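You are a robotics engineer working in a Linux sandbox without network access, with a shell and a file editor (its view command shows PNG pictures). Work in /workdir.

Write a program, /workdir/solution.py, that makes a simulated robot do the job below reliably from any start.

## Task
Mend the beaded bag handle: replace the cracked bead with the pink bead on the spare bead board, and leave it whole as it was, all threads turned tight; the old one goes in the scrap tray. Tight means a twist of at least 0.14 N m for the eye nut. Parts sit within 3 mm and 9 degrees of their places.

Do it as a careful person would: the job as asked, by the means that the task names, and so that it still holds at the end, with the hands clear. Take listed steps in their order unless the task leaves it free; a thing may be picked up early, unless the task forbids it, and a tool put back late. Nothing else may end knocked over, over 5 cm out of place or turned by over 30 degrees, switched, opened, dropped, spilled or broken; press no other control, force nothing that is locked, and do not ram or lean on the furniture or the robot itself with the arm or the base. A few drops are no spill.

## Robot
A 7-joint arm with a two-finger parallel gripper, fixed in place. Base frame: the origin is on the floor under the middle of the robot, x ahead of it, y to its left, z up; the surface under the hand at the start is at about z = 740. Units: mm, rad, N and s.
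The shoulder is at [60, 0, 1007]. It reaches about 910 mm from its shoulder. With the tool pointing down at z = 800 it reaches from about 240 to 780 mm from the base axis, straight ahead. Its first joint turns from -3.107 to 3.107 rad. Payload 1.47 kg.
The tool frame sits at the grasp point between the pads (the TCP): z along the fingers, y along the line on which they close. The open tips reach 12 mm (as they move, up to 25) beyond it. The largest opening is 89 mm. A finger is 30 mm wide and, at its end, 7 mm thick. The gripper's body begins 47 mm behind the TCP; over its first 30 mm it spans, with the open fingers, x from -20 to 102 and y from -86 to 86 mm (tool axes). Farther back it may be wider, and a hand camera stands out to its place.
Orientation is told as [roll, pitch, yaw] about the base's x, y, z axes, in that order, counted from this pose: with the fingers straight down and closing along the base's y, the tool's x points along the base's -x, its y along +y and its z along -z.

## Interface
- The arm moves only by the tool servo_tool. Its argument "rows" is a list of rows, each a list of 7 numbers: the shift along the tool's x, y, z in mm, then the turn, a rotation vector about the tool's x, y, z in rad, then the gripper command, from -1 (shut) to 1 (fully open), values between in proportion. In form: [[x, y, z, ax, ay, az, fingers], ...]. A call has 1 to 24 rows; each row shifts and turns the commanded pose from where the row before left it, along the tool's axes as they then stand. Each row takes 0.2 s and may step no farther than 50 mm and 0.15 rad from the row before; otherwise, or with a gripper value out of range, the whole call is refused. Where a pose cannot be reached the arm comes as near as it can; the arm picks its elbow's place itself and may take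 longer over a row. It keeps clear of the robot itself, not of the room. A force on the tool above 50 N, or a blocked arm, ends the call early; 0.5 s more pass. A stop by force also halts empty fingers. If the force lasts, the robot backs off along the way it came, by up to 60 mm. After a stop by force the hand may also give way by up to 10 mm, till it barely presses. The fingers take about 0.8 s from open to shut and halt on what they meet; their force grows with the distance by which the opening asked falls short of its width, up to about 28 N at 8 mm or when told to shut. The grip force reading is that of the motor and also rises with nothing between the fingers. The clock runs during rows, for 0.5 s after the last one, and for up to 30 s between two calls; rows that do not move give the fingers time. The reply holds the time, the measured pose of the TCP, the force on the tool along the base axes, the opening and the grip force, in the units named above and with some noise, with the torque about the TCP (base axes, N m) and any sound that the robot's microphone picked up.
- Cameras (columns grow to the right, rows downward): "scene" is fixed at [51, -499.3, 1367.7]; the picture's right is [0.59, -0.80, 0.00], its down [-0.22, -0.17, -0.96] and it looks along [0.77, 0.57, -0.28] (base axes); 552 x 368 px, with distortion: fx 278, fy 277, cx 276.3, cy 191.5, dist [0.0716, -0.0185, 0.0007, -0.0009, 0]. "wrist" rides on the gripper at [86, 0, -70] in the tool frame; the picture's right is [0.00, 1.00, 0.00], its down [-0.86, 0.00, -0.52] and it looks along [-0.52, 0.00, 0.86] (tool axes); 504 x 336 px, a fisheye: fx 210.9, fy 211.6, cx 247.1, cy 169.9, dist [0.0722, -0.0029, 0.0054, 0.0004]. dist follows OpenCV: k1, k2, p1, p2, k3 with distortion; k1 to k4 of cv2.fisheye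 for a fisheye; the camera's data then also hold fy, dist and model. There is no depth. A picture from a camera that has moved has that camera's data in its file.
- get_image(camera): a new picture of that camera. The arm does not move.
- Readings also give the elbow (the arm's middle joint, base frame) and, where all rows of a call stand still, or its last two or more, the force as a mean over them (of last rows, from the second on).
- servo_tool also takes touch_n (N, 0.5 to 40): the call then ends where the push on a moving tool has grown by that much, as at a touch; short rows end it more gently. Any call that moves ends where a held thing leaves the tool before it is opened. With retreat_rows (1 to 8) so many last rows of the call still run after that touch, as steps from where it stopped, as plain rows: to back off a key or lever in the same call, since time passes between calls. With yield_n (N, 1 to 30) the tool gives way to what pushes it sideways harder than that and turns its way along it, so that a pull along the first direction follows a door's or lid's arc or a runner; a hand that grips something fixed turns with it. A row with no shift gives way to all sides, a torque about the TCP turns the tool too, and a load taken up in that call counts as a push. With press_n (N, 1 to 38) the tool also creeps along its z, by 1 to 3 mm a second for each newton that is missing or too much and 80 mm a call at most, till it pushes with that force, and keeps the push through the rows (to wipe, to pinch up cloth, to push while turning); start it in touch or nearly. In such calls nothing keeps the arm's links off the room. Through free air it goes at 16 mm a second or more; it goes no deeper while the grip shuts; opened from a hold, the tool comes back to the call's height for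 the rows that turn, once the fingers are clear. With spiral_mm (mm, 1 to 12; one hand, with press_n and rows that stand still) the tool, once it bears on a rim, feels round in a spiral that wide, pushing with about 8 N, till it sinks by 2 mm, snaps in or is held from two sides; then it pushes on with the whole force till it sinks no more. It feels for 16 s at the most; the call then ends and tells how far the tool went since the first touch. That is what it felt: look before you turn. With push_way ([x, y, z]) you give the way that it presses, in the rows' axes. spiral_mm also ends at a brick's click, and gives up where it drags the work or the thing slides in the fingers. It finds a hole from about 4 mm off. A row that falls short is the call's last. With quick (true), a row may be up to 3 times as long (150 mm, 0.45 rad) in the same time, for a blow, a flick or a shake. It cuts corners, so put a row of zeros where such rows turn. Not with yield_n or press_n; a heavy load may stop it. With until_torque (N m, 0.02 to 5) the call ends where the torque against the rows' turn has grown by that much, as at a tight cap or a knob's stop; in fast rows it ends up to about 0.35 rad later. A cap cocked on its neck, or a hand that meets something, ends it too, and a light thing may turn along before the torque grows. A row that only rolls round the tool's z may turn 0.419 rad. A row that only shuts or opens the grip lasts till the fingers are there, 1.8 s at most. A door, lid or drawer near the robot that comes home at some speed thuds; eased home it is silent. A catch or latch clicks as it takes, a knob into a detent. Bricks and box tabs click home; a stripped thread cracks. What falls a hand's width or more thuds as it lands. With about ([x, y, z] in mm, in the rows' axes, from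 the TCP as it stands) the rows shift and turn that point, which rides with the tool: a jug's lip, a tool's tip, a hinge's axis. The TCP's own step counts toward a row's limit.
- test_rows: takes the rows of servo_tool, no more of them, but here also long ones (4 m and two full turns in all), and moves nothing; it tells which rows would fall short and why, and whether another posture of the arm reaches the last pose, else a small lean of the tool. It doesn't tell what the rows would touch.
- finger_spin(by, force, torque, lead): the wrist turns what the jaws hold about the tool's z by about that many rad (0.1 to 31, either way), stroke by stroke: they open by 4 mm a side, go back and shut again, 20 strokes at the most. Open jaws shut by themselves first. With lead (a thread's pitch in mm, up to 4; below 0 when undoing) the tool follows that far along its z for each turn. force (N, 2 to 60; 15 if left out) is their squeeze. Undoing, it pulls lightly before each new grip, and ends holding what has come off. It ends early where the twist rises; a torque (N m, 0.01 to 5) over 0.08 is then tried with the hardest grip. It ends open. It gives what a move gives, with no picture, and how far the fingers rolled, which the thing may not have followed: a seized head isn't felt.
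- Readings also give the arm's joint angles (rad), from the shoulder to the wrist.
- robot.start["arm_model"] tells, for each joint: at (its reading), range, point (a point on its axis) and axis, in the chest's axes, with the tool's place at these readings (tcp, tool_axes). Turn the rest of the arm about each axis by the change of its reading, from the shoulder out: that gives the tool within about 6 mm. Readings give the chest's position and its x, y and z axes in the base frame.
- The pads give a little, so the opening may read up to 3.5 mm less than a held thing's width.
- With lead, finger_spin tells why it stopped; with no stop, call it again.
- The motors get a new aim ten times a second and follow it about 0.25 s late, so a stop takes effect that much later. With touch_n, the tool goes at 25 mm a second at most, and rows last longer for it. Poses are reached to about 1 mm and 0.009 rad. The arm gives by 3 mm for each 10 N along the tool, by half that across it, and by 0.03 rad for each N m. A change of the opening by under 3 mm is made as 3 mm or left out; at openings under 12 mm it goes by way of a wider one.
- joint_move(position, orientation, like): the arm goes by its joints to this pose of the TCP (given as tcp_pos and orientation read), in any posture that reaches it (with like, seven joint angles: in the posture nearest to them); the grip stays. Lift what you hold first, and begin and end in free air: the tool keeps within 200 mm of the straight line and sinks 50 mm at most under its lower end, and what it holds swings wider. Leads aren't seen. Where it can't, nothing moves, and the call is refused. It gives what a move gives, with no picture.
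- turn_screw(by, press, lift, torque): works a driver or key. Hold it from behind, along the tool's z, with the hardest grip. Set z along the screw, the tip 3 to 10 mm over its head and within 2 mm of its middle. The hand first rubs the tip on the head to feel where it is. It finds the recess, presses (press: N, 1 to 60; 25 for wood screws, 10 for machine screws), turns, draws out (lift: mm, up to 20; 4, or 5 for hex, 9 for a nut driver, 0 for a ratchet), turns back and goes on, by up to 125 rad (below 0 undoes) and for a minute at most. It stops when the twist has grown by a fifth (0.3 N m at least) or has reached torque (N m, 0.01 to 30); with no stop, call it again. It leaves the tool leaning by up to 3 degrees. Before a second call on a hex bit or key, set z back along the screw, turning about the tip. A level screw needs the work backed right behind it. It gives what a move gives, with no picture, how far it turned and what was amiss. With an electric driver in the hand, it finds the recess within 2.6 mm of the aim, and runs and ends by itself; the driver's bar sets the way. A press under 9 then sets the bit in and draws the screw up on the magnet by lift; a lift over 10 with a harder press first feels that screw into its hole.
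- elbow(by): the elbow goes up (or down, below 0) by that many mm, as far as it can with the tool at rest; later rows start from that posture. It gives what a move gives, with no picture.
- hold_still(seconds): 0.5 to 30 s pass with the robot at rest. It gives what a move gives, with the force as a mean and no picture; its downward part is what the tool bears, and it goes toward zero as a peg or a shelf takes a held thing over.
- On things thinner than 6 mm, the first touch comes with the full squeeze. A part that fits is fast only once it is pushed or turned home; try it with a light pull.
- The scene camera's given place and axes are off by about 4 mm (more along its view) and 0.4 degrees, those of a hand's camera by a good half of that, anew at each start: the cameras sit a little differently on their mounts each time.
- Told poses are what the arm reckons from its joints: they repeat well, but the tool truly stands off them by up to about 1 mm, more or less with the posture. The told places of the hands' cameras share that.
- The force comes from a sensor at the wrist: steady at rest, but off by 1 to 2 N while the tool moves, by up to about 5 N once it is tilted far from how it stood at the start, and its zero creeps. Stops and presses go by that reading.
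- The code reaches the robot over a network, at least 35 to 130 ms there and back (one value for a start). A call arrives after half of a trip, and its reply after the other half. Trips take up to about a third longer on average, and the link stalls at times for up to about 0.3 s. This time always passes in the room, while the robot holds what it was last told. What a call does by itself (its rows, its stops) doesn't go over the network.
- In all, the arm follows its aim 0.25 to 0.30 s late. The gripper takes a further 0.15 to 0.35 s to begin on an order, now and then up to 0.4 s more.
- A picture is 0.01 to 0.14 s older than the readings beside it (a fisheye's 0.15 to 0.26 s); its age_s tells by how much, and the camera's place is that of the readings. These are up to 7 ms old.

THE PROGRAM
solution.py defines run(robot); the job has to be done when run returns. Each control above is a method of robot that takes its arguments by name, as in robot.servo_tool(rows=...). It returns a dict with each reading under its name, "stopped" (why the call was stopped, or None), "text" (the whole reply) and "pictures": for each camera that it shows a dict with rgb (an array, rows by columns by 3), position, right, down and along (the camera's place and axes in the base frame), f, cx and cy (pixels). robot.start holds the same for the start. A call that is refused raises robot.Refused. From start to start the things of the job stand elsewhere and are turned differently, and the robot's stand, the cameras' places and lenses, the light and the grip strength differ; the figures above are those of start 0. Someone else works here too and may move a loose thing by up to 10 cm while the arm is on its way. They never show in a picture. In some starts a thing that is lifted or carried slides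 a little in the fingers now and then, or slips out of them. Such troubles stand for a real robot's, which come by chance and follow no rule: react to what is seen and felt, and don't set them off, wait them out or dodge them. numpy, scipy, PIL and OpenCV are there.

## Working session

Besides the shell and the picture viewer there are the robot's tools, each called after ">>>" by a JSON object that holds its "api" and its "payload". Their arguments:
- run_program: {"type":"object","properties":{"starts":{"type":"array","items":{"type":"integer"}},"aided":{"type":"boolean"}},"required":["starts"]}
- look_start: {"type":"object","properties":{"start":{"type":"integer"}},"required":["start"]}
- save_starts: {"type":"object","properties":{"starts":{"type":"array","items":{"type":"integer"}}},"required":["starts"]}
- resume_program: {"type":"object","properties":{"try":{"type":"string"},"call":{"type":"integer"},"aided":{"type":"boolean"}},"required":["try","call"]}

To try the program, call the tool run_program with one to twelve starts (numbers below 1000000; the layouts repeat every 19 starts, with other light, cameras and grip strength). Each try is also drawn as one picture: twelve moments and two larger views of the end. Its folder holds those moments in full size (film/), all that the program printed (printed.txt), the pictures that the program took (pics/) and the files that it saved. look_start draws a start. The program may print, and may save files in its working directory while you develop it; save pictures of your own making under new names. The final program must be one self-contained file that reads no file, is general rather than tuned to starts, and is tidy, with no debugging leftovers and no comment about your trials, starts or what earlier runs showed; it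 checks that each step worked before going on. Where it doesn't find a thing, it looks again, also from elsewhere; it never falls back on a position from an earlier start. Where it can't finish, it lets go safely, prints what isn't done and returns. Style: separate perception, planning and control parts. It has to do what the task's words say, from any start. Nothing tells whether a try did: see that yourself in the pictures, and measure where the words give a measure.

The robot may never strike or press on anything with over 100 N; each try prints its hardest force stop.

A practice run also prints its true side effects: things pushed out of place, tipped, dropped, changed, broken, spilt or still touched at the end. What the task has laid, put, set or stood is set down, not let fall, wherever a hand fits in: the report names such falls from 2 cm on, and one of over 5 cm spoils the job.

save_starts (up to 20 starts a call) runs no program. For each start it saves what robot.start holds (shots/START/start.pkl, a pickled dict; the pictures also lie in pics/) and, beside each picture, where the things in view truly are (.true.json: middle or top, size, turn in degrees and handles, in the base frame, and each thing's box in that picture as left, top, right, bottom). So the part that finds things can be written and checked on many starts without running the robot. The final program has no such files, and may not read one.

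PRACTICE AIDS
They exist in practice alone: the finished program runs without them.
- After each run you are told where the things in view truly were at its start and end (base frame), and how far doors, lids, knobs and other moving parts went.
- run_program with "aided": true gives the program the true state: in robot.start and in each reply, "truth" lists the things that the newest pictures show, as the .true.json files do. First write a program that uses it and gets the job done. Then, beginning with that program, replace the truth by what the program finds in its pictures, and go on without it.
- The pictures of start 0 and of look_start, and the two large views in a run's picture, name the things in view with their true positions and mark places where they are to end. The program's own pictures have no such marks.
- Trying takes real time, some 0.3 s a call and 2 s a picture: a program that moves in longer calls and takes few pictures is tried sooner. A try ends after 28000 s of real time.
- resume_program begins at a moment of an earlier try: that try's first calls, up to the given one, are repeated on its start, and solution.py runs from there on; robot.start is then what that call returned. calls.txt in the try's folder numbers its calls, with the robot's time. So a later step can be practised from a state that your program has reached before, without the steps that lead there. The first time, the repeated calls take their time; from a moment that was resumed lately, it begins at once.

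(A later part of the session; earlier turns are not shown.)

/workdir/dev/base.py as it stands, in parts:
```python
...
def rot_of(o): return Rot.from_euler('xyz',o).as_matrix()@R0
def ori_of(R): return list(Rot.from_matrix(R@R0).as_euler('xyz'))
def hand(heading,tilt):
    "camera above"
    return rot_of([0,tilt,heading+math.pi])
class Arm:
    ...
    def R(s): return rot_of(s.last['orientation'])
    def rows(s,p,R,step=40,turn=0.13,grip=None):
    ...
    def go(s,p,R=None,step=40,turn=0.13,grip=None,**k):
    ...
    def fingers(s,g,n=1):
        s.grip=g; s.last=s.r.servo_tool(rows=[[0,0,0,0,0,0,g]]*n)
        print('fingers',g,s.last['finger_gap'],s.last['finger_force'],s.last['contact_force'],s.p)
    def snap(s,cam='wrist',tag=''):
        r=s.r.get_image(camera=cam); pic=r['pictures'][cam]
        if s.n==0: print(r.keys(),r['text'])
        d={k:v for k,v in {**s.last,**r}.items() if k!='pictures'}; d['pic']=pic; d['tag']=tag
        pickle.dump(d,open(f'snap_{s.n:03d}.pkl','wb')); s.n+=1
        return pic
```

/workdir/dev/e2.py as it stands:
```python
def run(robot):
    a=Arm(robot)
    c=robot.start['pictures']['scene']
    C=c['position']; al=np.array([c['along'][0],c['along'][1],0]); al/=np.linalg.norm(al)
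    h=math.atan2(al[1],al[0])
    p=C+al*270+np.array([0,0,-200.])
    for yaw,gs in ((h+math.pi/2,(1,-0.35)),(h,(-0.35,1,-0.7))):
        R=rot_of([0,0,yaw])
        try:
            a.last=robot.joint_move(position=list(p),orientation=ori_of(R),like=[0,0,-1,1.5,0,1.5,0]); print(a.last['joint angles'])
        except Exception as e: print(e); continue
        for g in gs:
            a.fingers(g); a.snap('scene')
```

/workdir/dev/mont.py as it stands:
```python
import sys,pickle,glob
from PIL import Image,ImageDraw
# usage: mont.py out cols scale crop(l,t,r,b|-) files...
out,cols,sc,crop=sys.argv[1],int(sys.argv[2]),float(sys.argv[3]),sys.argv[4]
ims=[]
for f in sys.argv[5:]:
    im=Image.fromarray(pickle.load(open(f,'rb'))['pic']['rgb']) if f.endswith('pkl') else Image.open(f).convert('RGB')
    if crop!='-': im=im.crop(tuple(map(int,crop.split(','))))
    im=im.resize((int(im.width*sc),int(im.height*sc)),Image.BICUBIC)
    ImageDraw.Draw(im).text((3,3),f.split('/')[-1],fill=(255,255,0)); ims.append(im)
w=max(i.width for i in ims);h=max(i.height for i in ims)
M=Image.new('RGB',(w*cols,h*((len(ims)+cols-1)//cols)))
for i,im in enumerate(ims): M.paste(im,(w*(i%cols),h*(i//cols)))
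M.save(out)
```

View /tmp/m.png

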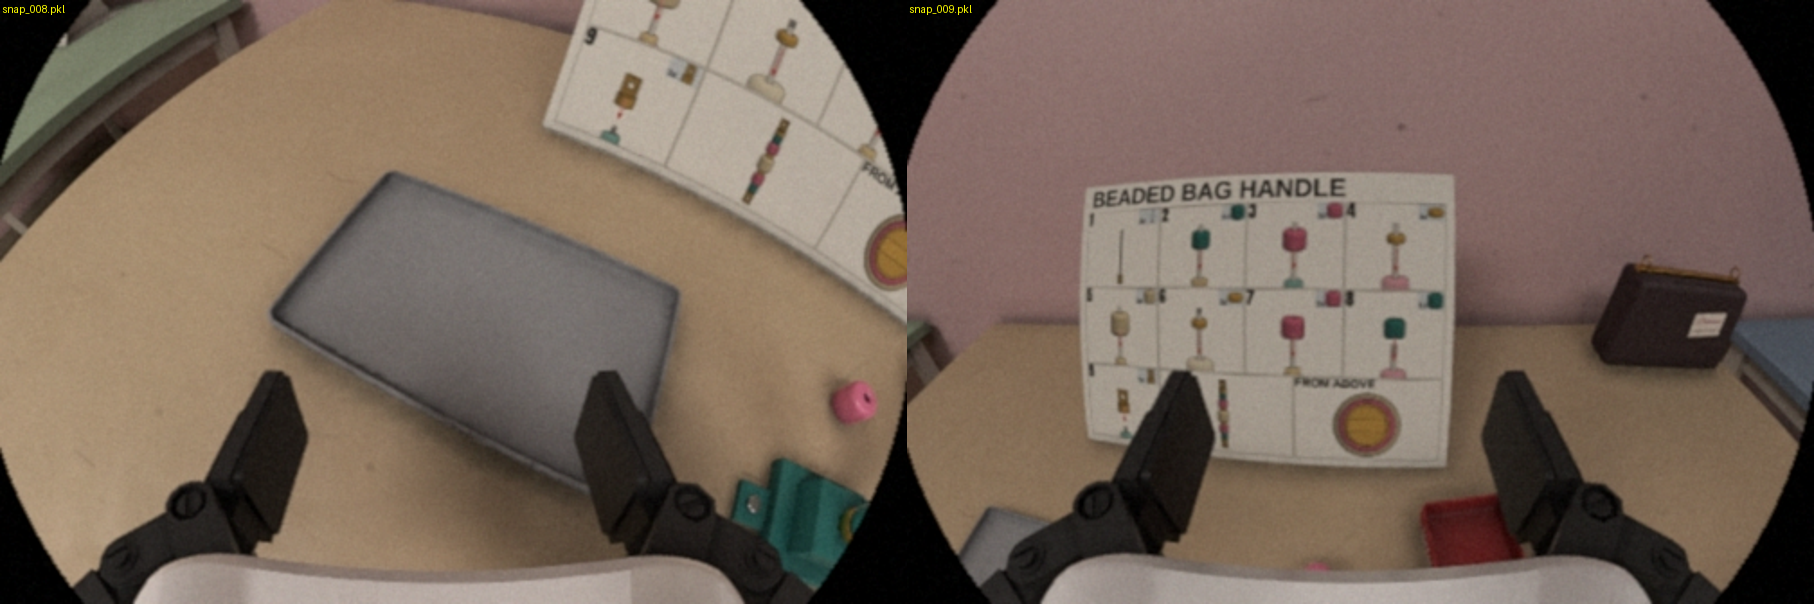

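>>> {"api": "run_program", "payload": {"starts": [2], "aided": true}}

```text
start 2: the program ran to its end; ended at 13 s after 12 calls; force stops 0; side effects: none; picture: runs/004_start2/film.png
truly, at the start (base frame, mm): teal bead middle [650.0, 200.0, 789.0], turned -90.0 degrees; pink bead middle [616.0, 144.0, 752.0], turned -106.0 degrees; cream bead middle [650.0, 200.0, 848.0], turned -90.0 degrees; pink bead middle [650.0, 200.0, 885.0], turned -90.0 degrees; teal bead middle [650.0, 200.0, 907.0], turned -90.0 degrees; eye nut middle [650.0, 200.0, 935.0], turned -90.0 degrees; cracked bead middle [650.0, 200.0, 811.0], turned -90.0 degrees; scrap tray top [561.0, 7.0, 744.0], turned 13.0 degrees; scrap tray middle [561.0, 7.0, 752.0], turned 13.0 degrees
truly, at the end (base frame, mm): teal bead middle [650.0, 200.0, 789.0], turned -90.0 degrees; pink bead middle [616.0, 144.0, 752.0], turned -106.0 degrees; cream bead middle [650.0, 200.0, 848.0], turned -90.0 degrees; cracked bead middle [650.0, 200.0, 811.0], turned -90.0 degrees; scrap tray top [561.0, 7.0, 744.0], turned 13.0 degrees
[0.225, -0.103, -0.876, 1.532, -0.077, 1.674, 0.042]
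fingers 1 88.8 0.1 [0.3, -0.1, 0.0] [ 393.2 -292.  1167.2]
dict_keys(['stopped', 'text', 'taken', 'truth', 'pictures']) taken
fingers -0.35 28.8 0.3 [0.2, -0.1, 0.0] [ 393.3 -292.  1167.2]
[0.714, 0.52, -1.916, 1.501, 0.501, 1.801, 1.14]
fingers -0.35 28.8 0.0 [0.2, 0.2, 0.3] [ 393.9 -291.7 1167.8]
fingers 1 88.8 0.0 [0.2, 0.2, 0.1] [ 393.8 -291.7 1167.8]
fingers -0.7 13.6 0.0 [0.4, 0.1, 0.1] [ 393.8 -291.7 1167.8]
```

```bash
cd /workdir; cat > dev/cam.py <<'E'
import numpy as np, cv2, pickle
def project(pic,P):
    P=np.asarray(P,float); d=P-np.asarray(pic['position'])
    x=d@np.asarray(pic['right']); y=d@np.asarray(pic['down']); z=d@np.asarray(pic['along']); k=pic['dist']
    if pic['model']=='fisheye':
        r=np.hypot(x,y)+1e-12; t=np.arctan2(r,z); t2=t*t
        s=t*(1+t2*(k[0]+t2*(k[1]+t2*(k[2]+t2*k[3]))))/r; a,b=x*s,y*s
    else:
        x,y=x/z,y/z; r2=x*x+y*y; s=1+r2*(k[0]+r2*(k[1]+r2*k[4]))
        a=x*s+2*k[2]*x*y+k[3]*(r2+2*x*x); b=y*s+k[2]*(r2+2*y*y)+2*k[3]*x*y
    return np.stack([pic['cx']+pic['f']*a,pic['cy']+pic['fy']*b],-1)
def rect(pic,o,eu,ev,ur,vr,sc,grid=10,gain=1.0):
    u=np.arange(ur[0],ur[1],1/sc); v=np.arange(vr[0],vr[1],1/sc)
    P=o+u[None,:,None]*eu+v[:,None,None]*ev
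    m=project(pic,P).astype(np.float32)
    im=cv2.remap(pic['rgb'],m[...,0],m[...,1],cv2.INTER_CUBIC)
    im=(255*(im/255.)**gain).astype(np.uint8)
    if grid:
        ov=im.copy()
        for g in range(int(np.ceil(ur[0]/grid))*grid,int(ur[1]),grid):
            x=int((g-ur[0])*sc); cv2.line(ov,(x,0),(x,im.shape[0]),(0,255,255) if g else (255,0,0),1)
            if g%(2*grid)==0: cv2.putText(im,str(g),(x+1,10),0,0.35,(255,255,0))
        for g in range(int(np.ceil(vr[0]/grid))*grid,int(vr[1]),grid):
            y=int((g-vr[0])*sc); cv2.line(ov,(0,y),(im.shape[1],y),(0,255,255) if g else (255,0,0),1)
            if g%(2*grid)==0: cv2.putText(im,str(g),(1,y-1),0,0.35,(255,255,0))
        im=cv2.addWeighted(im,0.75,ov,0.25,0)
    return im
E
python3 - <<'E'
import sys; sys.path.insert(0,'dev')
from cam import *; from base import *
from PIL import Image
ims=[]
for i in (1,2,3):
    d=pickle.load(open(f'runs/004_start2/snap_{i:03d}.pkl','rb')); R=rot_of(d['orientation']); p=np.array(d['tcp_pos'])
    ims.append(rect(d['pic'],p,R[:,0 if i<2 else 1],R[:,2],(-90,130) if i<2 else (-100,100),(-230,50),3,gain=0.6))
Image.fromarray(np.hstack(ims)).save('/tmp/m.png')
E
```

```text
(no output)
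```

View /tmp/m.png

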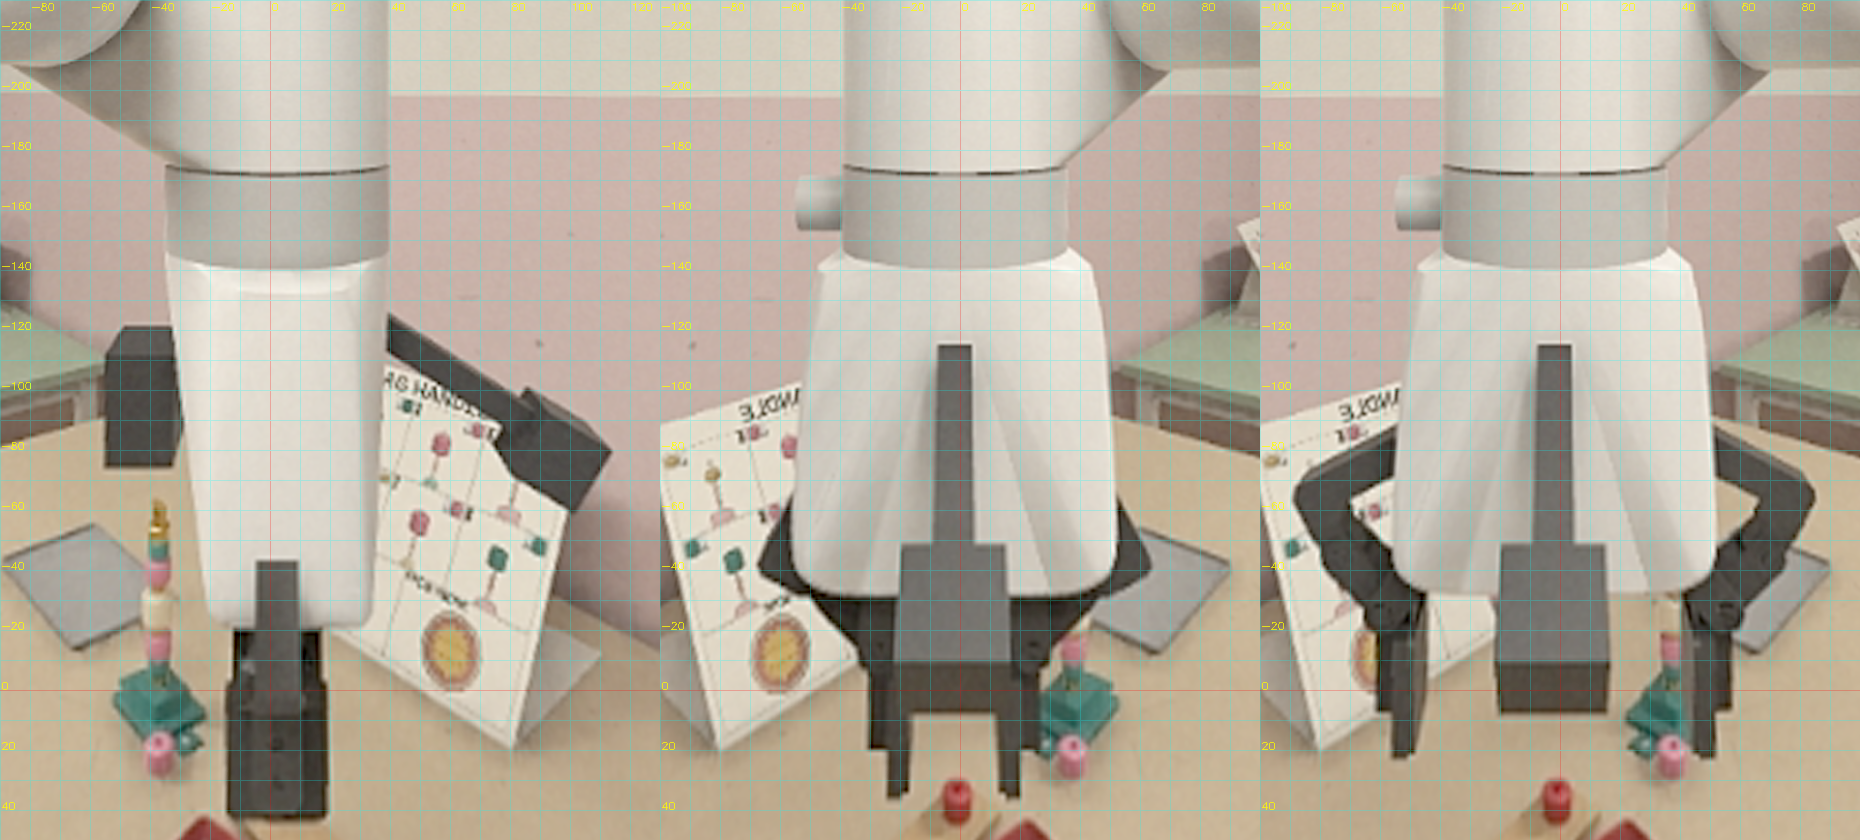

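```bash
cd /workdir; cat > dev/kin.py <<'E'
import numpy as np, pickle, math
from scipy.spatial.transform import Rotation as Rot
from base import *
class Kin:
    def __init__(s,start):
        m=start['arm_model']; s.at=np.array(m['at']); s.pt=np.array(m['point'])+np.array(start['chest position']); s.ax=np.array(m['axis']); s.ax/=np.linalg.norm(s.ax,axis=1)[:,None]
        s.tcp=np.array(m['tcp'])+np.array(start['chest position']); s.T=np.array(m['tool_axes']).T; s.rng=np.array(m['range'])
    def fk(s,q):
        R=np.eye(3); t=np.zeros(3); pts=[]; axs=[]
        for i in range(7):
            pts.append(R@s.pt[i]+t); axs.append(R@s.ax[i])
            Ri=Rot.from_rotvec(s.ax[i]*(q[i]-s.at[i])).as_matrix()
            t=t+R@(s.pt[i]-Ri@s.pt[i]); R=R@Ri
        return R@s.tcp+t,R@s.T,np.array(pts),np.array(axs)
    def jac(s,q):
        p,R,pts,axs=s.fk(q); return p,R,np.vstack([np.cross(axs,p-pts).T/300,axs.T]),pts
    def ik(s,p,R,q):
        q=np.array(q,float)
        for it in range(80):
            pp,RR,J,_=s.jac(q); e=np.r_[(p-pp)/300,Rot.from_matrix(R@RR.T).as_rotvec()]
            if np.linalg.norm(e)<1e-4: return q
            d=J.T@np.linalg.solve(J@J.T+1e-3*np.eye(6),e); d*=min(1,0.4/np.abs(d).max()); q=np.clip(q+d,s.rng[:,0],s.rng[:,1])
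        return None
E
cd dev; python3 - <<'E'
from kin import *
np.set_printoptions(precision=2,suppress=True,linewidth=200)
for st in range(19):
    d=pickle.load(open(f'../shots/{st}/start.pkl','rb')); print(st,d['joint angles'],d['elbow'])
k=Kin(pickle.load(open('../shots/0/start.pkl','rb')))
print(k.fk([-0.604, 1.168, 1.393, 2.361, 0.417, -1.213, -1.258])[0])
rng=np.random.default_rng(0)
for r,z in ((560,840),(700,840),(700,970),(830,770)):
    print('r',r,z); S=[]
    for i in range(150):
        q=k.ik(np.array([r,0,z]),hand(0,math.radians(47.5)),rng.uniform([-1.5,-1,-2,0.5,-3,-1.5,-3],[1.5,1.5,2,2.5,3,2,3]))
        if q is None: continue
        p,R,J,pts=k.jac(q)
        if pts[3][1]<-20 and pts[3][2]>1050 and q[1]>0: S.append((q,pts[3],pts[4],np.linalg.svd(J)[1][-1]))
    S.sort(key=lambda x:(x[0][5]>0,x[1][1]))
    for q,e,w,sv in S[::max(1,len(S)//8)]: print('  ',q,e.round(),w.round(),round(sv,3))
E
```

```text
0 [1.504, -0.702, -0.911, 1.792, -0.55, 1.789, -2.548] [91.0, -167.1, 1252.1]
1 [-1.613, -0.801, 0.792, 1.965, 0.55, 1.77, 2.264] [105.1, 183.1, 1237.0]
2 [1.196, -0.59, -0.571, 2.004, -0.307, 1.646, -2.459] [39.9, -128.1, 1274.8]
3 [-1.529, -0.766, 0.792, 1.775, 0.55, 1.908, 2.443] [89.9, 178.1, 1244.0]
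4 [-1.607, -0.737, 0.717, 1.946, 0.468, 1.772, 2.21] [100.0, 165.8, 1251.1]
5 [1.384, -0.897, -0.766, 1.941, -0.604, 1.876, -2.501] [56.9, -209.1, 1219.1]
6 [-1.66, -0.991, 0.841, 2.056, 0.698, 1.81, 2.227] [118.9, 221.9, 1197.1]
7 [0.86, 0.054, 0.003, 1.614, 0.0, 1.471, -2.276] [104.1, 52.0, 1296.9]
8 [1.098, -0.435, 0.005, 1.991, 0.002, 1.585, -2.04] [24.8, -67.0, 1295.1]
9 [0.675, -0.185, -0.028, 1.902, -0.007, 1.424, -2.494] [59.0, -3.1, 1305.2]
10 [0.96, 0.058, 0.007, 1.48, 0.0, 1.604, -2.173] [98.8, 56.8, 1297.1]
11 [1.314, -0.271, -0.71, 1.798, -0.175, 1.552, -2.515] [83.0, -47.0, 1299.9]
12 [-0.735, -0.152, 0.187, 1.798, 0.028, 1.492, 2.59] [70.8, 3.1, 1304.0]
13 [-1.443, -0.925, 0.548, 1.969, 0.471, 1.977, 2.25] [61.0, 208.9, 1219.0]
14 [-0.606, -0.22, -0.035, 1.93, -0.007, 1.429, 2.503] [48.9, 6.0, 1304.0]
15 [1.438, -0.686, -0.702, 1.852, -0.435, 1.822, -2.402] [73.0, -157.1, 1258.8]
16 [-0.627, -0.389, 0.066, 2.025, 0.024, 1.504, 2.574] [11.1, 39.1, 1297.9]
17 [-1.663, -1.075, 0.77, 1.995, 0.724, 1.958, 2.232] [118.0, 235.0, 1179.9]
18 [-1.621, -0.902, 0.691, 2.072, 0.545, 1.806, 2.128] [104.1, 203.0, 1219.9]
[603.37 232.46 928.2 ]
r 560 840
   [-1.06  0.81  1.31  2.58  0.75 -0.92 -1.08] [ 213. -169. 1199.] [354.  67. 980.] 0.28
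   [-0.88  0.5   1.04  2.64  0.54 -0.75 -0.68] [ 199.  -98. 1251.] [338.  48. 963.] 0.279
   [-0.82  0.45  0.96  2.65  0.47 -0.72 -0.58] [ 197.  -84. 1258.] [335.  42. 960.] 0.262
   [-0.71  0.39  0.82  2.67  0.38 -0.69 -0.46] [ 195.  -65. 1264.] [332.  34. 957.] 0.245
   [-0.64  0.36  0.73  2.67  0.33 -0.68 -0.4 ] [ 193.  -55. 1267.] [331.  29. 955.] 0.239
   [-0.49  0.32  0.55  2.68  0.24 -0.67 -0.28] [ 192.  -39. 1271.] [329.  21. 953.] 0.231
   [-1.61  1.27  1.47  2.54 -2.33  0.88  1.33] [ 100. -284. 1088.] [366. -74. 993.] 0.373
   [-1.2   0.37  1.11  2.38 -2.62  0.27  2.32] [ 149. -101. 1272.] [ 413.  -56. 1045.] 0.221
   [-0.6   0.19  0.56  2.33 -2.95  0.19  2.84] [ 158.  -33. 1286.] [ 427.  -22. 1060.] 0.159
r 700 840
   [-0.81  1.18  1.33  1.93  0.98 -0.93 -1.68] [ 286. -166. 1107.] [ 524.   76. 1013.] 0.27
   [-0.64  0.81  0.96  2.02  0.94 -0.63 -1.27] [ 272. -105. 1187.] [503.  72. 990.] 0.196
   [-0.55  0.72  0.82  2.05  0.87 -0.56 -1.1 ] [ 268.  -83. 1203.] [495.  68. 981.] 0.187
   [-0.52  0.7   0.77  2.07  0.83 -0.54 -1.04] [ 266.  -76. 1208.] [492.  65. 978.] 0.186
   [-0.44  0.65  0.65  2.1   0.74 -0.49 -0.89] [ 263.  -60. 1216.] [486.  59. 971.] 0.187
   [-0.33  0.6   0.48  2.13  0.58 -0.45 -0.67] [ 260.  -42. 1223.] [478.  47. 963.] 0.195
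   [-0.25  0.57  0.37  2.15  0.45 -0.43 -0.52] [ 258.  -31. 1227.] [473.  38. 958.] 0.202
   [-0.16  0.56  0.11  1.75 -2.76 -0.01  2.68] [ 257.  -26. 1228.] [ 564.  -34. 1057.] 0.166
   [-1.1   1.01  1.18  1.99 -2.16  0.56  1.41] [ 221. -209. 1145.] [510. -75. 998.] 0.29
   [-0.57  0.6   0.52  1.86 -2.28  0.13  1.99] [ 246.  -88. 1222.] [ 539.  -69. 1029.] 0.157
   [-0.3   0.56  0.24  1.79 -2.53  0.03  2.37] [ 254.  -47. 1228.] [ 555.  -53. 1047.] 0.15
r 700 970
   [-0.8   1.32  1.78  1.71  1.16 -1.26 -2.13] [ 292. -167. 1090.] [ 545.   65. 1166.] 0.311
   [-0.83  0.88  1.43  1.76  1.47 -0.86 -1.97] [ 254. -134. 1189.] [ 538.   70. 1158.] 0.213
   [-0.57  0.5   0.91  1.73  1.92 -0.48 -2.08] [ 225.  -57. 1248.] [ 543.   66. 1164.] 0.136
   [-0.47  0.46  0.75  1.7   2.07 -0.43 -2.2 ] [ 223.  -42. 1252.] [ 548.   62. 1169.] 0.133
   [-0.49  0.27  0.4   2.07 -0.98 -0.01  0.83] [ 180.  -42. 1276.] [ 483.  -56. 1099.] 0.089
   [-0.43  0.26  0.34  2.08 -0.91 -0.02  0.77] [ 180.  -37. 1277.] [ 481.  -53. 1097.] 0.086
   [-0.4   0.44  0.65  1.67  2.19 -0.4  -2.29] [ 222.  -34. 1254.] [ 552.   57. 1173.] 0.135
   [-0.32  0.25  0.23  2.11 -0.76 -0.05  0.65] [ 180.  -28. 1278.] [ 477.  -46. 1092.] 0.085
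   [-0.27  0.25  0.18  2.12 -0.67 -0.06  0.57] [ 179.  -23. 1279.] [ 475.  -41. 1090.] 0.086
   [-1.26  0.86  1.44  2.01 -1.72  0.61  1.1 ] [ 180. -199. 1193.] [ 495.  -68. 1111.] 0.301
   [-0.77  0.34  0.7   2.03 -1.24  0.08  1.01] [ 180.  -69. 1270.] [ 491.  -64. 1107.] 0.114
r 830 770
   [-0.16  1.06  0.06  1.26 -1.53 -0.06  1.4 ] [ 338.  -43. 1104.] [639. -75. 927.] 0.068
   [-0.11  1.06 -0.03  1.27 -1.45 -0.11  1.38] [ 339.  -33. 1105.] [638. -75. 926.] 0.061
   [-0.22  1.24  0.72  1.01  1.59 -0.47 -2.1 ] [ 351.  -30. 1063.] [674.  65. 965.] 0.053
   [-0.1   1.06 -0.05  1.27 -1.42 -0.12  1.37] [ 339.  -30. 1105.] [638. -74. 926.] 0.06
   [-0.1   1.06 -0.05  1.27 -1.42 -0.12  1.37] [ 339.  -30. 1105.] [638. -74. 926.] 0.06
   [-0.06  1.06 -0.11  1.29 -1.33 -0.15  1.32] [ 340.  -23. 1106.] [635. -73. 923.] 0.064
   [-0.18  1.22  0.62  1.    1.71 -0.42 -2.13] [ 350.  -22. 1068.] [675.  64. 966.] 0.048
   [-0.18  1.21  0.61  1.    1.71 -0.42 -2.13] [ 350.  -21. 1069.] [675.  64. 966.] 0.048
   [-0.68  1.32  0.96  1.34 -2.01  0.44  1.16] [ 314. -149. 1051.] [627. -70. 914.] 0.229
   [-0.67  1.31  0.94  1.34 -2.    0.43  1.17] [ 315. -147. 1054.] [628. -70. 915.] 0.225
   [-0.64  1.27  0.88  1.33 -1.97  0.39  1.2 ] [ 317. -140. 1062.] [629. -71. 916.] 0.211
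   [-0.55  1.2   0.72  1.31 -1.9   0.29  1.26] [ 322. -122. 1077.] [632. -72. 920.] 0.18
   [-0.42  1.12  0.49  1.29 -1.79  0.16  1.34] [ 329.  -94. 1093.] [636. -74. 924.] 0.137
   [-0.42  1.12  0.49  1.28 -1.78  0.16  1.34] [ 329.  -94. 1093.] [636. -74. 924.] 0.137
   [-0.33  1.09  0.33  1.27 -1.7   0.07  1.38] [ 333.  -75. 1100.] [638. -75. 926.] 0.108
```

```bash
cd /workdir; cat >> dev/base.py <<'E'
    def truth(s,*names):
        t=s.seen
        for x in t:
            if any(n in x['name'] for n in names): print('   T',x['name'],x.get('centre'),x.get('yaw'),x.get('tilt'))
    def say(s,tag=''):
        l=s.last; print(tag,l['tcp_pos'],l['orientation'],'F',l['contact_force'],'M',l['wrist_torque'],'gap',l['finger_gap'],l['finger_force'],l['stopped'],{k:v for k,v in l.items() if k not in KNOWN})
KNOWN={'stopped', 'text', 'time', 'tcp_pos', 'orientation', 'contact_force', 'wrist_torque', 'finger_gap', 'finger_force', 'joint angles', 'elbow', "joints allow a turn about the tool's z of", 'chest position', 'chest axes', 'truth', 'pictures'}
Z=np.array([0,0,1.])
def gap2g(g): return 2*g/88.8-1
E
sed -i "s/if s.n==0: print(r.keys(),r\['text'\])/s.seen=r.get('truth',[])/" dev/base.py
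grep -v '^from base' dev/kin.py > dev/kin_.py
cat > dev/e3.py <<'E'
def run(robot):
    a=Arm(robot); k=Kin(robot.start)
    rod=np.array([650.,250.,0]); h=math.atan2(250,650)
    R=hand(h-2.0,0); p=rod+Z*1030
    q=k.ik(p,R,[h,0.3,0,1.5,0,1.2,2.0]); print(q)
    a.last=robot.joint_move(position=list(p),orientation=ori_of(R),like=list(q)); a.say(); print(a.last['joint angles'])
    a.fingers(gap2g(40)); a.snap()
    a.go(rod+Z*943,R); a.go(rod+Z*943,R); a.snap()
    a.fingers(-1); a.say('grip'); a.snap(); a.truth('nut','rod')
    for i in range(8):
        a.last=robot.servo_tool(rows=[[0,0,0,0,0,-0.1,-1]]*5); a.say('turn'); 
        if i%2: a.snap(); a.truth('nut','rod')
    print(a.last['joint angles'])
    a.fingers(gap2g(40)); a.say(); a.snap(); a.truth('nut','rod')
E
cat dev/base.py dev/kin_.py dev/e3.py > solution.py
```

```text
(no output)
```

>>> {"api": "run_program", "payload": {"starts": [0], "aided": true}}

```text
start 0: the program ran to its end; ended at 25 s after 22 calls; force stops 0; side effects: none; picture: runs/005_start0/film.png
truly, at the start (base frame, mm): teal bead middle [650.0, 250.0, 789.0], turned -90.0 degrees; pink bead middle [742.0, 227.0, 752.0], turned 34.0 degrees; cream bead middle [650.0, 250.0, 848.0], turned -90.0 degrees; pink bead middle [650.0, 250.0, 885.0], turned -90.0 degrees; teal bead middle [650.0, 250.0, 907.0], turned -90.0 degrees; eye nut middle [650.0, 250.0, 935.0], turned -90.0 degrees; cracked bead middle [650.0, 250.0, 811.0], turned -90.0 degrees; scrap tray top [758.0, 93.0, 744.0], turned -176.0 degrees; red bead middle [660.0, 80.0, 764.0], turned -90.0 degrees; blue bead middle [660.0, -40.0, 762.0], turned -90.0 degrees
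truly, at the end (base frame, mm): teal bead middle [650.0, 250.0, 789.0], turned -89.0 degrees; pink bead middle [742.0, 227.0, 752.0], turned 34.0 degrees; cream bead middle [650.0, 250.0, 848.0], turned -89.0 degrees; pink bead middle [650.0, 250.0, 885.0], turned -89.0 degrees; teal bead middle [650.0, 250.0, 907.0], turned -89.0 degrees; eye nut middle [650.0, 250.0, 935.0], turned 140.0 degrees; cracked bead middle [650.0, 250.0, 811.0], turned -89.0 degrees; scrap tray top [758.0, 93.0, 744.0], turned -176.0 degrees; red bead middle [660.0, 80.0, 764.0], turned -90.0 degrees; scrap tray middle [758.0, 93.0, 752.0], turned -176.0 degrees; spare bead board middle [660.0, 20.0, 751.0], turned -90.0 degrees; bead tray middle [690.0, 490.0, 746.0], turned -90.0 degrees; leaflet middle [967.0, 307.0, 873.0], turned -92.0 degrees; blue bead middle [660.0, -40.0, 762.0], turned -90.0 degrees
[ 0.39433795  0.6588171   0.01214998  0.93266393 -0.00751797  1.55005962
  2.03691409]
 [650.0, 249.9, 1030.4] [-0.005, 0.0, 1.511] F [0.0, -0.2, -0.1] M [0.03, -0.01, 0.0] gap 88.8 0.1 None {}
[0.412, 0.649, -0.019, 0.948, 0.009, 1.539, 2.026]
fingers -0.09909909909909909 39.9 0.0 [0.0, -0.2, -0.1] [ 649.8  249.7 1030.2]
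go [650. 250. 943.] err [-0.2  1.  -1. ] [ 0.007  0.003 -0.007] F [-0.2, -0.2, -0.2] gap 39.9 q [0.414, 0.628, -0.021, 1.234, 0.021, 1.279, 2.028] t 8.8
go [650. 250. 943.] err [0.4 0.1 0.6] [-0.    -0.003  0.002] F [-0.2, -0.1, 0.0] gap 39.9 q [0.415, 0.625, -0.023, 1.236, 0.012, 1.278, 2.023] t 9.6
fingers -1 22.1 27.9 [-0.2, -0.1, 0.0] [650.4 250.1 943.6]
grip [650.4, 250.1, 943.6] [-0.003, 0.0, 1.511] F [-0.2, -0.1, 0.0] M [0.02, -0.05, 0.0] gap 22.1 27.9 None {'mean force': [-0.19, -0.04, -0.06]}
   T eye nut [651.0, 250.0, 935.0] -90.0 0
turn [650.6, 249.6, 943.7] [-0.005, 0.004, 2.012] F [-0.2, -0.2, 0.1] M [-0.02, -0.04, -0.02] gap 22.1 28.1 None {}
turn [650.3, 250.0, 943.8] [-0.003, 0.005, 2.511] F [0.3, 0.1, 0.2] M [0.1, -0.07, 0.0] gap 22.1 28.2 None {}
   T eye nut [650.0, 250.0, 935.0] -33.0 0
turn [650.7, 249.9, 943.9] [-0.002, 0.003, 3.014] F [-0.6, -0.1, 0.2] M [0.05, -0.04, -0.01] gap 22.1 27.7 None {}
turn [650.9, 249.8, 944.0] [-0.004, 0.003, -2.775] F [-0.6, 0.4, 0.1] M [0.1, 0.02, 0.0] gap 22.1 27.4 None {}
   T eye nut [651.0, 249.0, 935.0] 24.0 0
turn [650.5, 250.0, 944.1] [0.002, 0.002, -2.274] F [-0.3, 0.3, 0.0] M [-0.01, -0.04, 0.0] gap 22.1 28.0 None {}
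turn [650.8, 249.9, 944.1] [0.004, 0.0, -1.77] F [-0.7, 0.3, 0.1] M [0.08, 0.05, -0.01] gap 22.1 28.2 None {}
   T eye nut [651.0, 250.0, 935.0] 82.0 0
turn [651.1, 249.5, 944.2] [0.003, 0.0, -1.267] F [-0.6, 0.9, 2.2] M [0.02, 0.01, -0.02] gap 22.1 27.3 None {}
turn [650.5, 249.8, 944.2] [0.004, -0.007, -0.77] F [-0.3, 0.1, 2.8] M [0.03, -0.05, -0.01] gap 22.1 27.7 None {}
   T eye nut [651.0, 249.0, 935.0] 140.0 0
[-0.012, 0.714, 0.656, 1.225, -0.428, 1.332, -1.752]
fingers -0.09909909909909909 39.9 0.1 [-0.1, 0.0, -0.1] [650.3 249.9 943.3]
 [650.3, 249.9, 943.3] [0.004, -0.007, -0.77] F [-0.1, 0.0, -0.1] M [0.0, -0.02, 0.0] gap 39.9 0.1 None {'mean force': [-0.2, -0.07, 0.88]}
   T eye nut [650.0, 250.0, 935.0] 140.0 0
```

```bash
cd /workdir; R=$(ls -d runs/* | tail -1); cat $R/printed.txt; python3 dev/mont.py /tmp/m.png 3 2.4 130,90,380,300 $R/snap_00{0,1,2,3,5,7}.pkl
```

```text
[ 0.39433795  0.6588171   0.01214998  0.93266393 -0.00751797  1.55005962
  2.03691409]
 [650.0, 249.9, 1030.4] [-0.005, 0.0, 1.511] F [0.0, -0.2, -0.1] M [0.03, -0.01, 0.0] gap 88.8 0.1 None {}
[0.412, 0.649, -0.019, 0.948, 0.009, 1.539, 2.026]
fingers -0.09909909909909909 39.9 0.0 [0.0, -0.2, -0.1] [ 649.8  249.7 1030.2]
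go [650. 250. 943.] err [-0.2  1.  -1. ] [ 0.007  0.003 -0.007] F [-0.2, -0.2, -0.2] gap 39.9 q [0.414, 0.628, -0.021, 1.234, 0.021, 1.279, 2.028] t 8.8
go [650. 250. 943.] err [0.4 0.1 0.6] [-0.    -0.003  0.002] F [-0.2, -0.1, 0.0] gap 39.9 q [0.415, 0.625, -0.023, 1.236, 0.012, 1.278, 2.023] t 9.6
fingers -1 22.1 27.9 [-0.2, -0.1, 0.0] [650.4 250.1 943.6]
grip [650.4, 250.1, 943.6] [-0.003, 0.0, 1.511] F [-0.2, -0.1, 0.0] M [0.02, -0.05, 0.0] gap 22.1 27.9 None {'mean force': [-0.19, -0.04, -0.06]}
   T eye nut [651.0, 250.0, 935.0] -90.0 0
turn [650.6, 249.6, 943.7] [-0.005, 0.004, 2.012] F [-0.2, -0.2, 0.1] M [-0.02, -0.04, -0.02] gap 22.1 28.1 None {}
turn [650.3, 250.0, 943.8] [-0.003, 0.005, 2.511] F [0.3, 0.1, 0.2] M [0.1, -0.07, 0.0] gap 22.1 28.2 None {}
   T eye nut [650.0, 250.0, 935.0] -33.0 0
turn [650.7, 249.9, 943.9] [-0.002, 0.003, 3.014] F [-0.6, -0.1, 0.2] M [0.05, -0.04, -0.01] gap 22.1 27.7 None {}
turn [650.9, 249.8, 944.0] [-0.004, 0.003, -2.775] F [-0.6, 0.4, 0.1] M [0.1, 0.02, 0.0] gap 22.1 27.4 None {}
   T eye nut [651.0, 249.0, 935.0] 24.0 0
turn [650.5, 250.0, 944.1] [0.002, 0.002, -2.274] F [-0.3, 0.3, 0.0] M [-0.01, -0.04, 0.0] gap 22.1 28.0 None {}
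turn [650.8, 249.9, 944.1] [0.004, 0.0, -1.77] F [-0.7, 0.3, 0.1] M [0.08, 0.05, -0.01] gap 22.1 28.2 None {}
   T eye nut [651.0, 250.0, 935.0] 82.0 0
turn [651.1, 249.5, 944.2] [0.003, 0.0, -1.267] F [-0.6, 0.9, 2.2] M [0.02, 0.01, -0.02] gap 22.1 27.3 None {}
turn [650.5, 249.8, 944.2] [0.004, -0.007, -0.77] F [-0.3, 0.1, 2.8] M [0.03, -0.05, -0.01] gap 22.1 27.7 None {}
   T eye nut [651.0, 249.0, 935.0] 140.0 0
[-0.012, 0.714, 0.656, 1.225, -0.428, 1.332, -1.752]
fingers -0.09909909909909909 39.9 0.1 [-0.1, 0.0, -0.1] [650.3 249.9 943.3]
 [650.3, 249.9, 943.3] [0.004, -0.007, -0.77] F [-0.1, 0.0, -0.1] M [0.0, -0.02, 0.0] gap 39.9 0.1 None {'mean force': [-0.2, -0.07, 0.88]}
   T eye nut [650.0, 250.0, 935.0] 140.0 0
```

View /tmp/m.png

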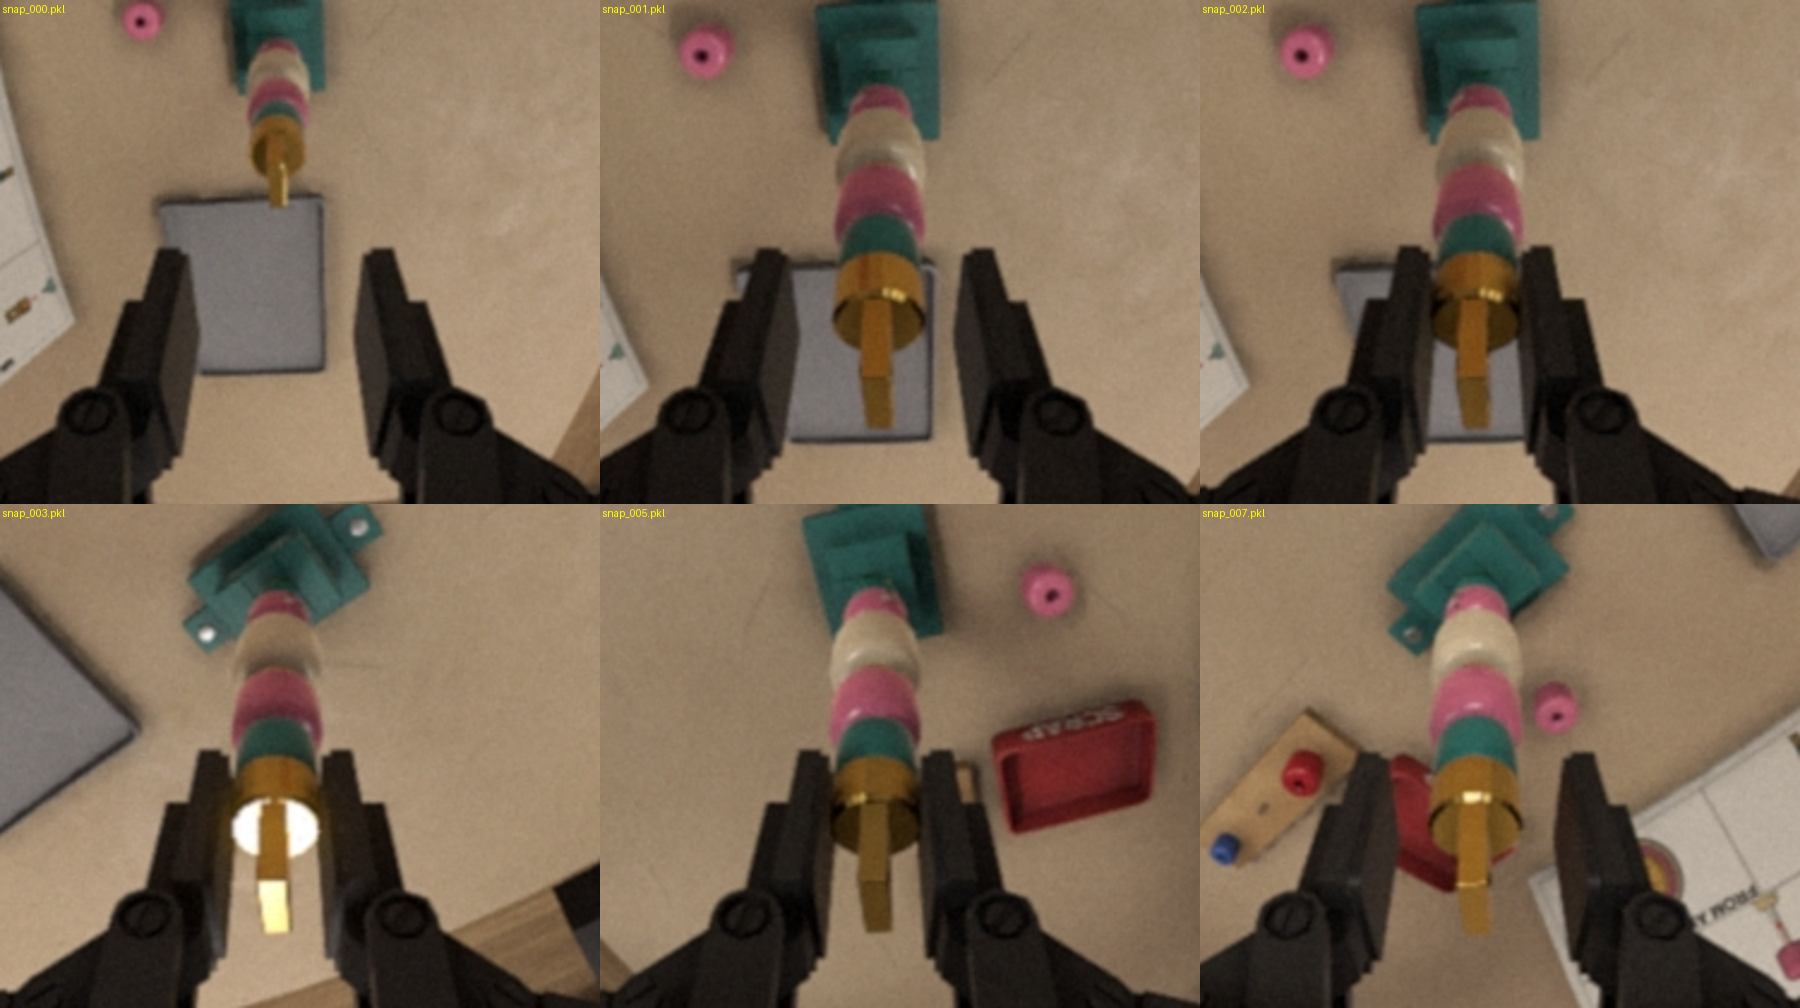

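```bash
cd /workdir; cat > dev/e4.py <<'E'
def run(robot):
    a=Arm(robot)
    rod=np.array([650.,250.,0]); h=math.atan2(250,650)
    a.fingers(gap2g(30))
    for i in range(5):
        a.last=robot.finger_spin(by=-12.56,force=15,lead=-1.0); a.say('spin'); print(a.last['time'],a.last['joint angles'])
        a.snap(); a.truth('nut','rod')
        if a.last['finger_gap']<25: break
    a.grip=-1
    a.go(a.p+Z*25); a.snap(); a.truth('nut','rod')
E
cat dev/base.py dev/kin_.py dev/e4.py > solution.py
```

```text
(no output)
```

>>> {"api": "resume_program", "payload": {"try": "005_start0", "call": 21, "aided": true}}

```text
start 0: the program ran to its end; ended at 209 s after 9 calls; force stops 0; side effects: none; picture: runs/006_start0/film.png
truly, at the start (base frame, mm): teal bead middle [650.0, 250.0, 789.0], turned -90.0 degrees; pink bead middle [742.0, 227.0, 752.0], turned 34.0 degrees; cream bead middle [650.0, 250.0, 848.0], turned -90.0 degrees; pink bead middle [650.0, 250.0, 885.0], turned -90.0 degrees; teal bead middle [650.0, 250.0, 907.0], turned -90.0 degrees; eye nut middle [650.0, 250.0, 935.0], turned -90.0 degrees; cracked bead middle [650.0, 250.0, 811.0], turned -90.0 degrees; scrap tray top [758.0, 93.0, 744.0], turned -176.0 degrees; red bead middle [660.0, 80.0, 764.0], turned -90.0 degrees; blue bead middle [660.0, -40.0, 762.0], turned -90.0 degrees
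truly, at the end (base frame, mm): teal bead middle [650.0, 250.0, 789.0], turned -90.0 degrees; pink bead middle [742.0, 227.0, 752.0], turned 34.0 degrees; cream bead middle [650.0, 250.0, 848.0], turned -90.0 degrees; pink bead middle [650.0, 250.0, 885.0], turned -90.0 degrees; teal bead middle [650.0, 251.0, 907.0], turned -88.0 degrees; eye nut middle [392.0, 169.0, 751.0], turned 57.0 degrees; cracked bead middle [650.0, 250.0, 811.0], turned -90.0 degrees; scrap tray top [758.0, 93.0, 744.0], turned -176.0 degrees; handle rod middle [650.0, 250.0, 839.0], turned -90.0 degrees; red bead middle [660.0, 80.0, 764.0], turned -90.0 degrees; scrap tray middle [758.0, 93.0, 752.0], turned -176.0 degrees; spare bead board middle [660.0, 20.0, 751.0], turned -90.0 degrees; bead tray middle [690.0, 490.0, 746.0], turned -90.0 degrees; leaflet middle [967.0, 307.0, 873.0], turned -92.0 degrees; blue bead middle [660.0, -40.0, 762.0], turned -90.0 degrees
fingers -0.32432432432432434 30.0 0.0 [-0.2, -0.1, 0.1] [650.4 249.7 943.8]
spin [649.6, 247.9, 946.8] [0.016, -0.002, -0.764] F [-0.6, -0.2, 0.2] M [0.02, -0.09, 0.0] gap 34.0 0.0 None {'mean force': [-0.6, 0.03, 0.07], 'fingers rolled': -12.566, 'strokes': 5}
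86.7 [0.072, 0.654, 0.494, 1.255, -0.302, 1.288, -1.822]
   T eye nut [650.0, 250.0, 937.0] 141.0 0
spin [649.4, 245.2, 949.8] [0.021, -0.002, -0.768] F [-0.4, 0.1, -0.2] M [-0.03, -0.05, 0.0] gap 34.0 0.0 None {'mean force': [-0.47, 0.07, -0.14], 'fingers rolled': -12.566, 'strokes': 5}
147.6 [0.093, 0.635, 0.449, 1.265, -0.267, 1.279, -1.84]
   T eye nut [650.0, 250.0, 939.0] 144.0 0
spin [649.6, 244.6, 952.4] [0.0, 0.014, -2.862] F [-0.6, -0.1, 0.2] M [0.0, -0.1, 0.0] gap 0.0 22.4 the grip shut on nothing {'mean force': [-0.57, -0.17, 0.23], 'heard': 'thud', 'fingers rolled': -10.472, 'strokes': 4}
207.7 [0.333, 0.599, 0.089, 1.257, -0.054, 1.274, 0.143]
   T eye nut [392.0, 169.0, 751.0] 57.0 90
   T handle rod [650.0, 250.0, 839.0] -90.0 0
go [649.6 244.6 977.4] err [-0.1 -0.1 -1.3] [0. 0. 0.] F [-0.4, -0.3, -0.6] gap 0.0 q [0.335, 0.595, 0.091, 1.196, -0.052, 1.34, 0.141] t 208.5
   T eye nut [392.0, 169.0, 751.0] 57.0 90
   T handle rod [650.0, 250.0, 839.0] -90.0 0
```

```bash
cd /workdir; cat > dev/e4.py <<'E'
def run(robot):
    a=Arm(robot)
    rod=np.array([650.,250.,0]); h=math.atan2(250,650)
    a.fingers(gap2g(32))
    z=943.6+0.64
    def brief(tag):
        l=a.last; print(tag,l['tcp_pos'],l['orientation'],l['contact_force'],l['wrist_torque'][2],l['finger_gap'],l['stopped'],l.get('heard',''),l.get('mean force',''))
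    for i in range(9):
        a.last=robot.servo_tool(rows=[[0,0,0,0,0,0.4,a.grip]]*10)
        for j in range(2): a.last=robot.servo_tool(rows=a.rows(rod+Z*z,hand(h-2.0,0)))
        a.last=robot.servo_tool(rows=[[0,0,0,0,0,0,-1]]); brief('grip')
        a.last=robot.servo_tool(rows=[[0,0,-0.2/2/math.pi,0,0,-0.2,-1]]*20); brief('turned'); z+=4/2/math.pi
        a.last=robot.servo_tool(rows=[[0,0,-1,0,0,0,-1]]*2+[[0,0,0,0,0,0,-1]]*2); brief('pull')
        a.snap(); a.truth('nut','rod','teal')
        if a.last['contact_force'][2]>-1.0 and i>4: break
        a.last=robot.servo_tool(rows=[[0,0,1,0,0,0,-1]]*2)
        a.last=robot.servo_tool(rows=[[0,0,0,0,0,0,a.grip]])
    a.grip=-1
    a.go(a.p+Z*10); a.snap(); a.truth('nut','rod')
    a.go(a.p+Z*15); a.snap(); a.truth('nut','rod')
E
cat dev/base.py dev/kin_.py dev/e4.py > solution.py
```

```text
(no output)
```

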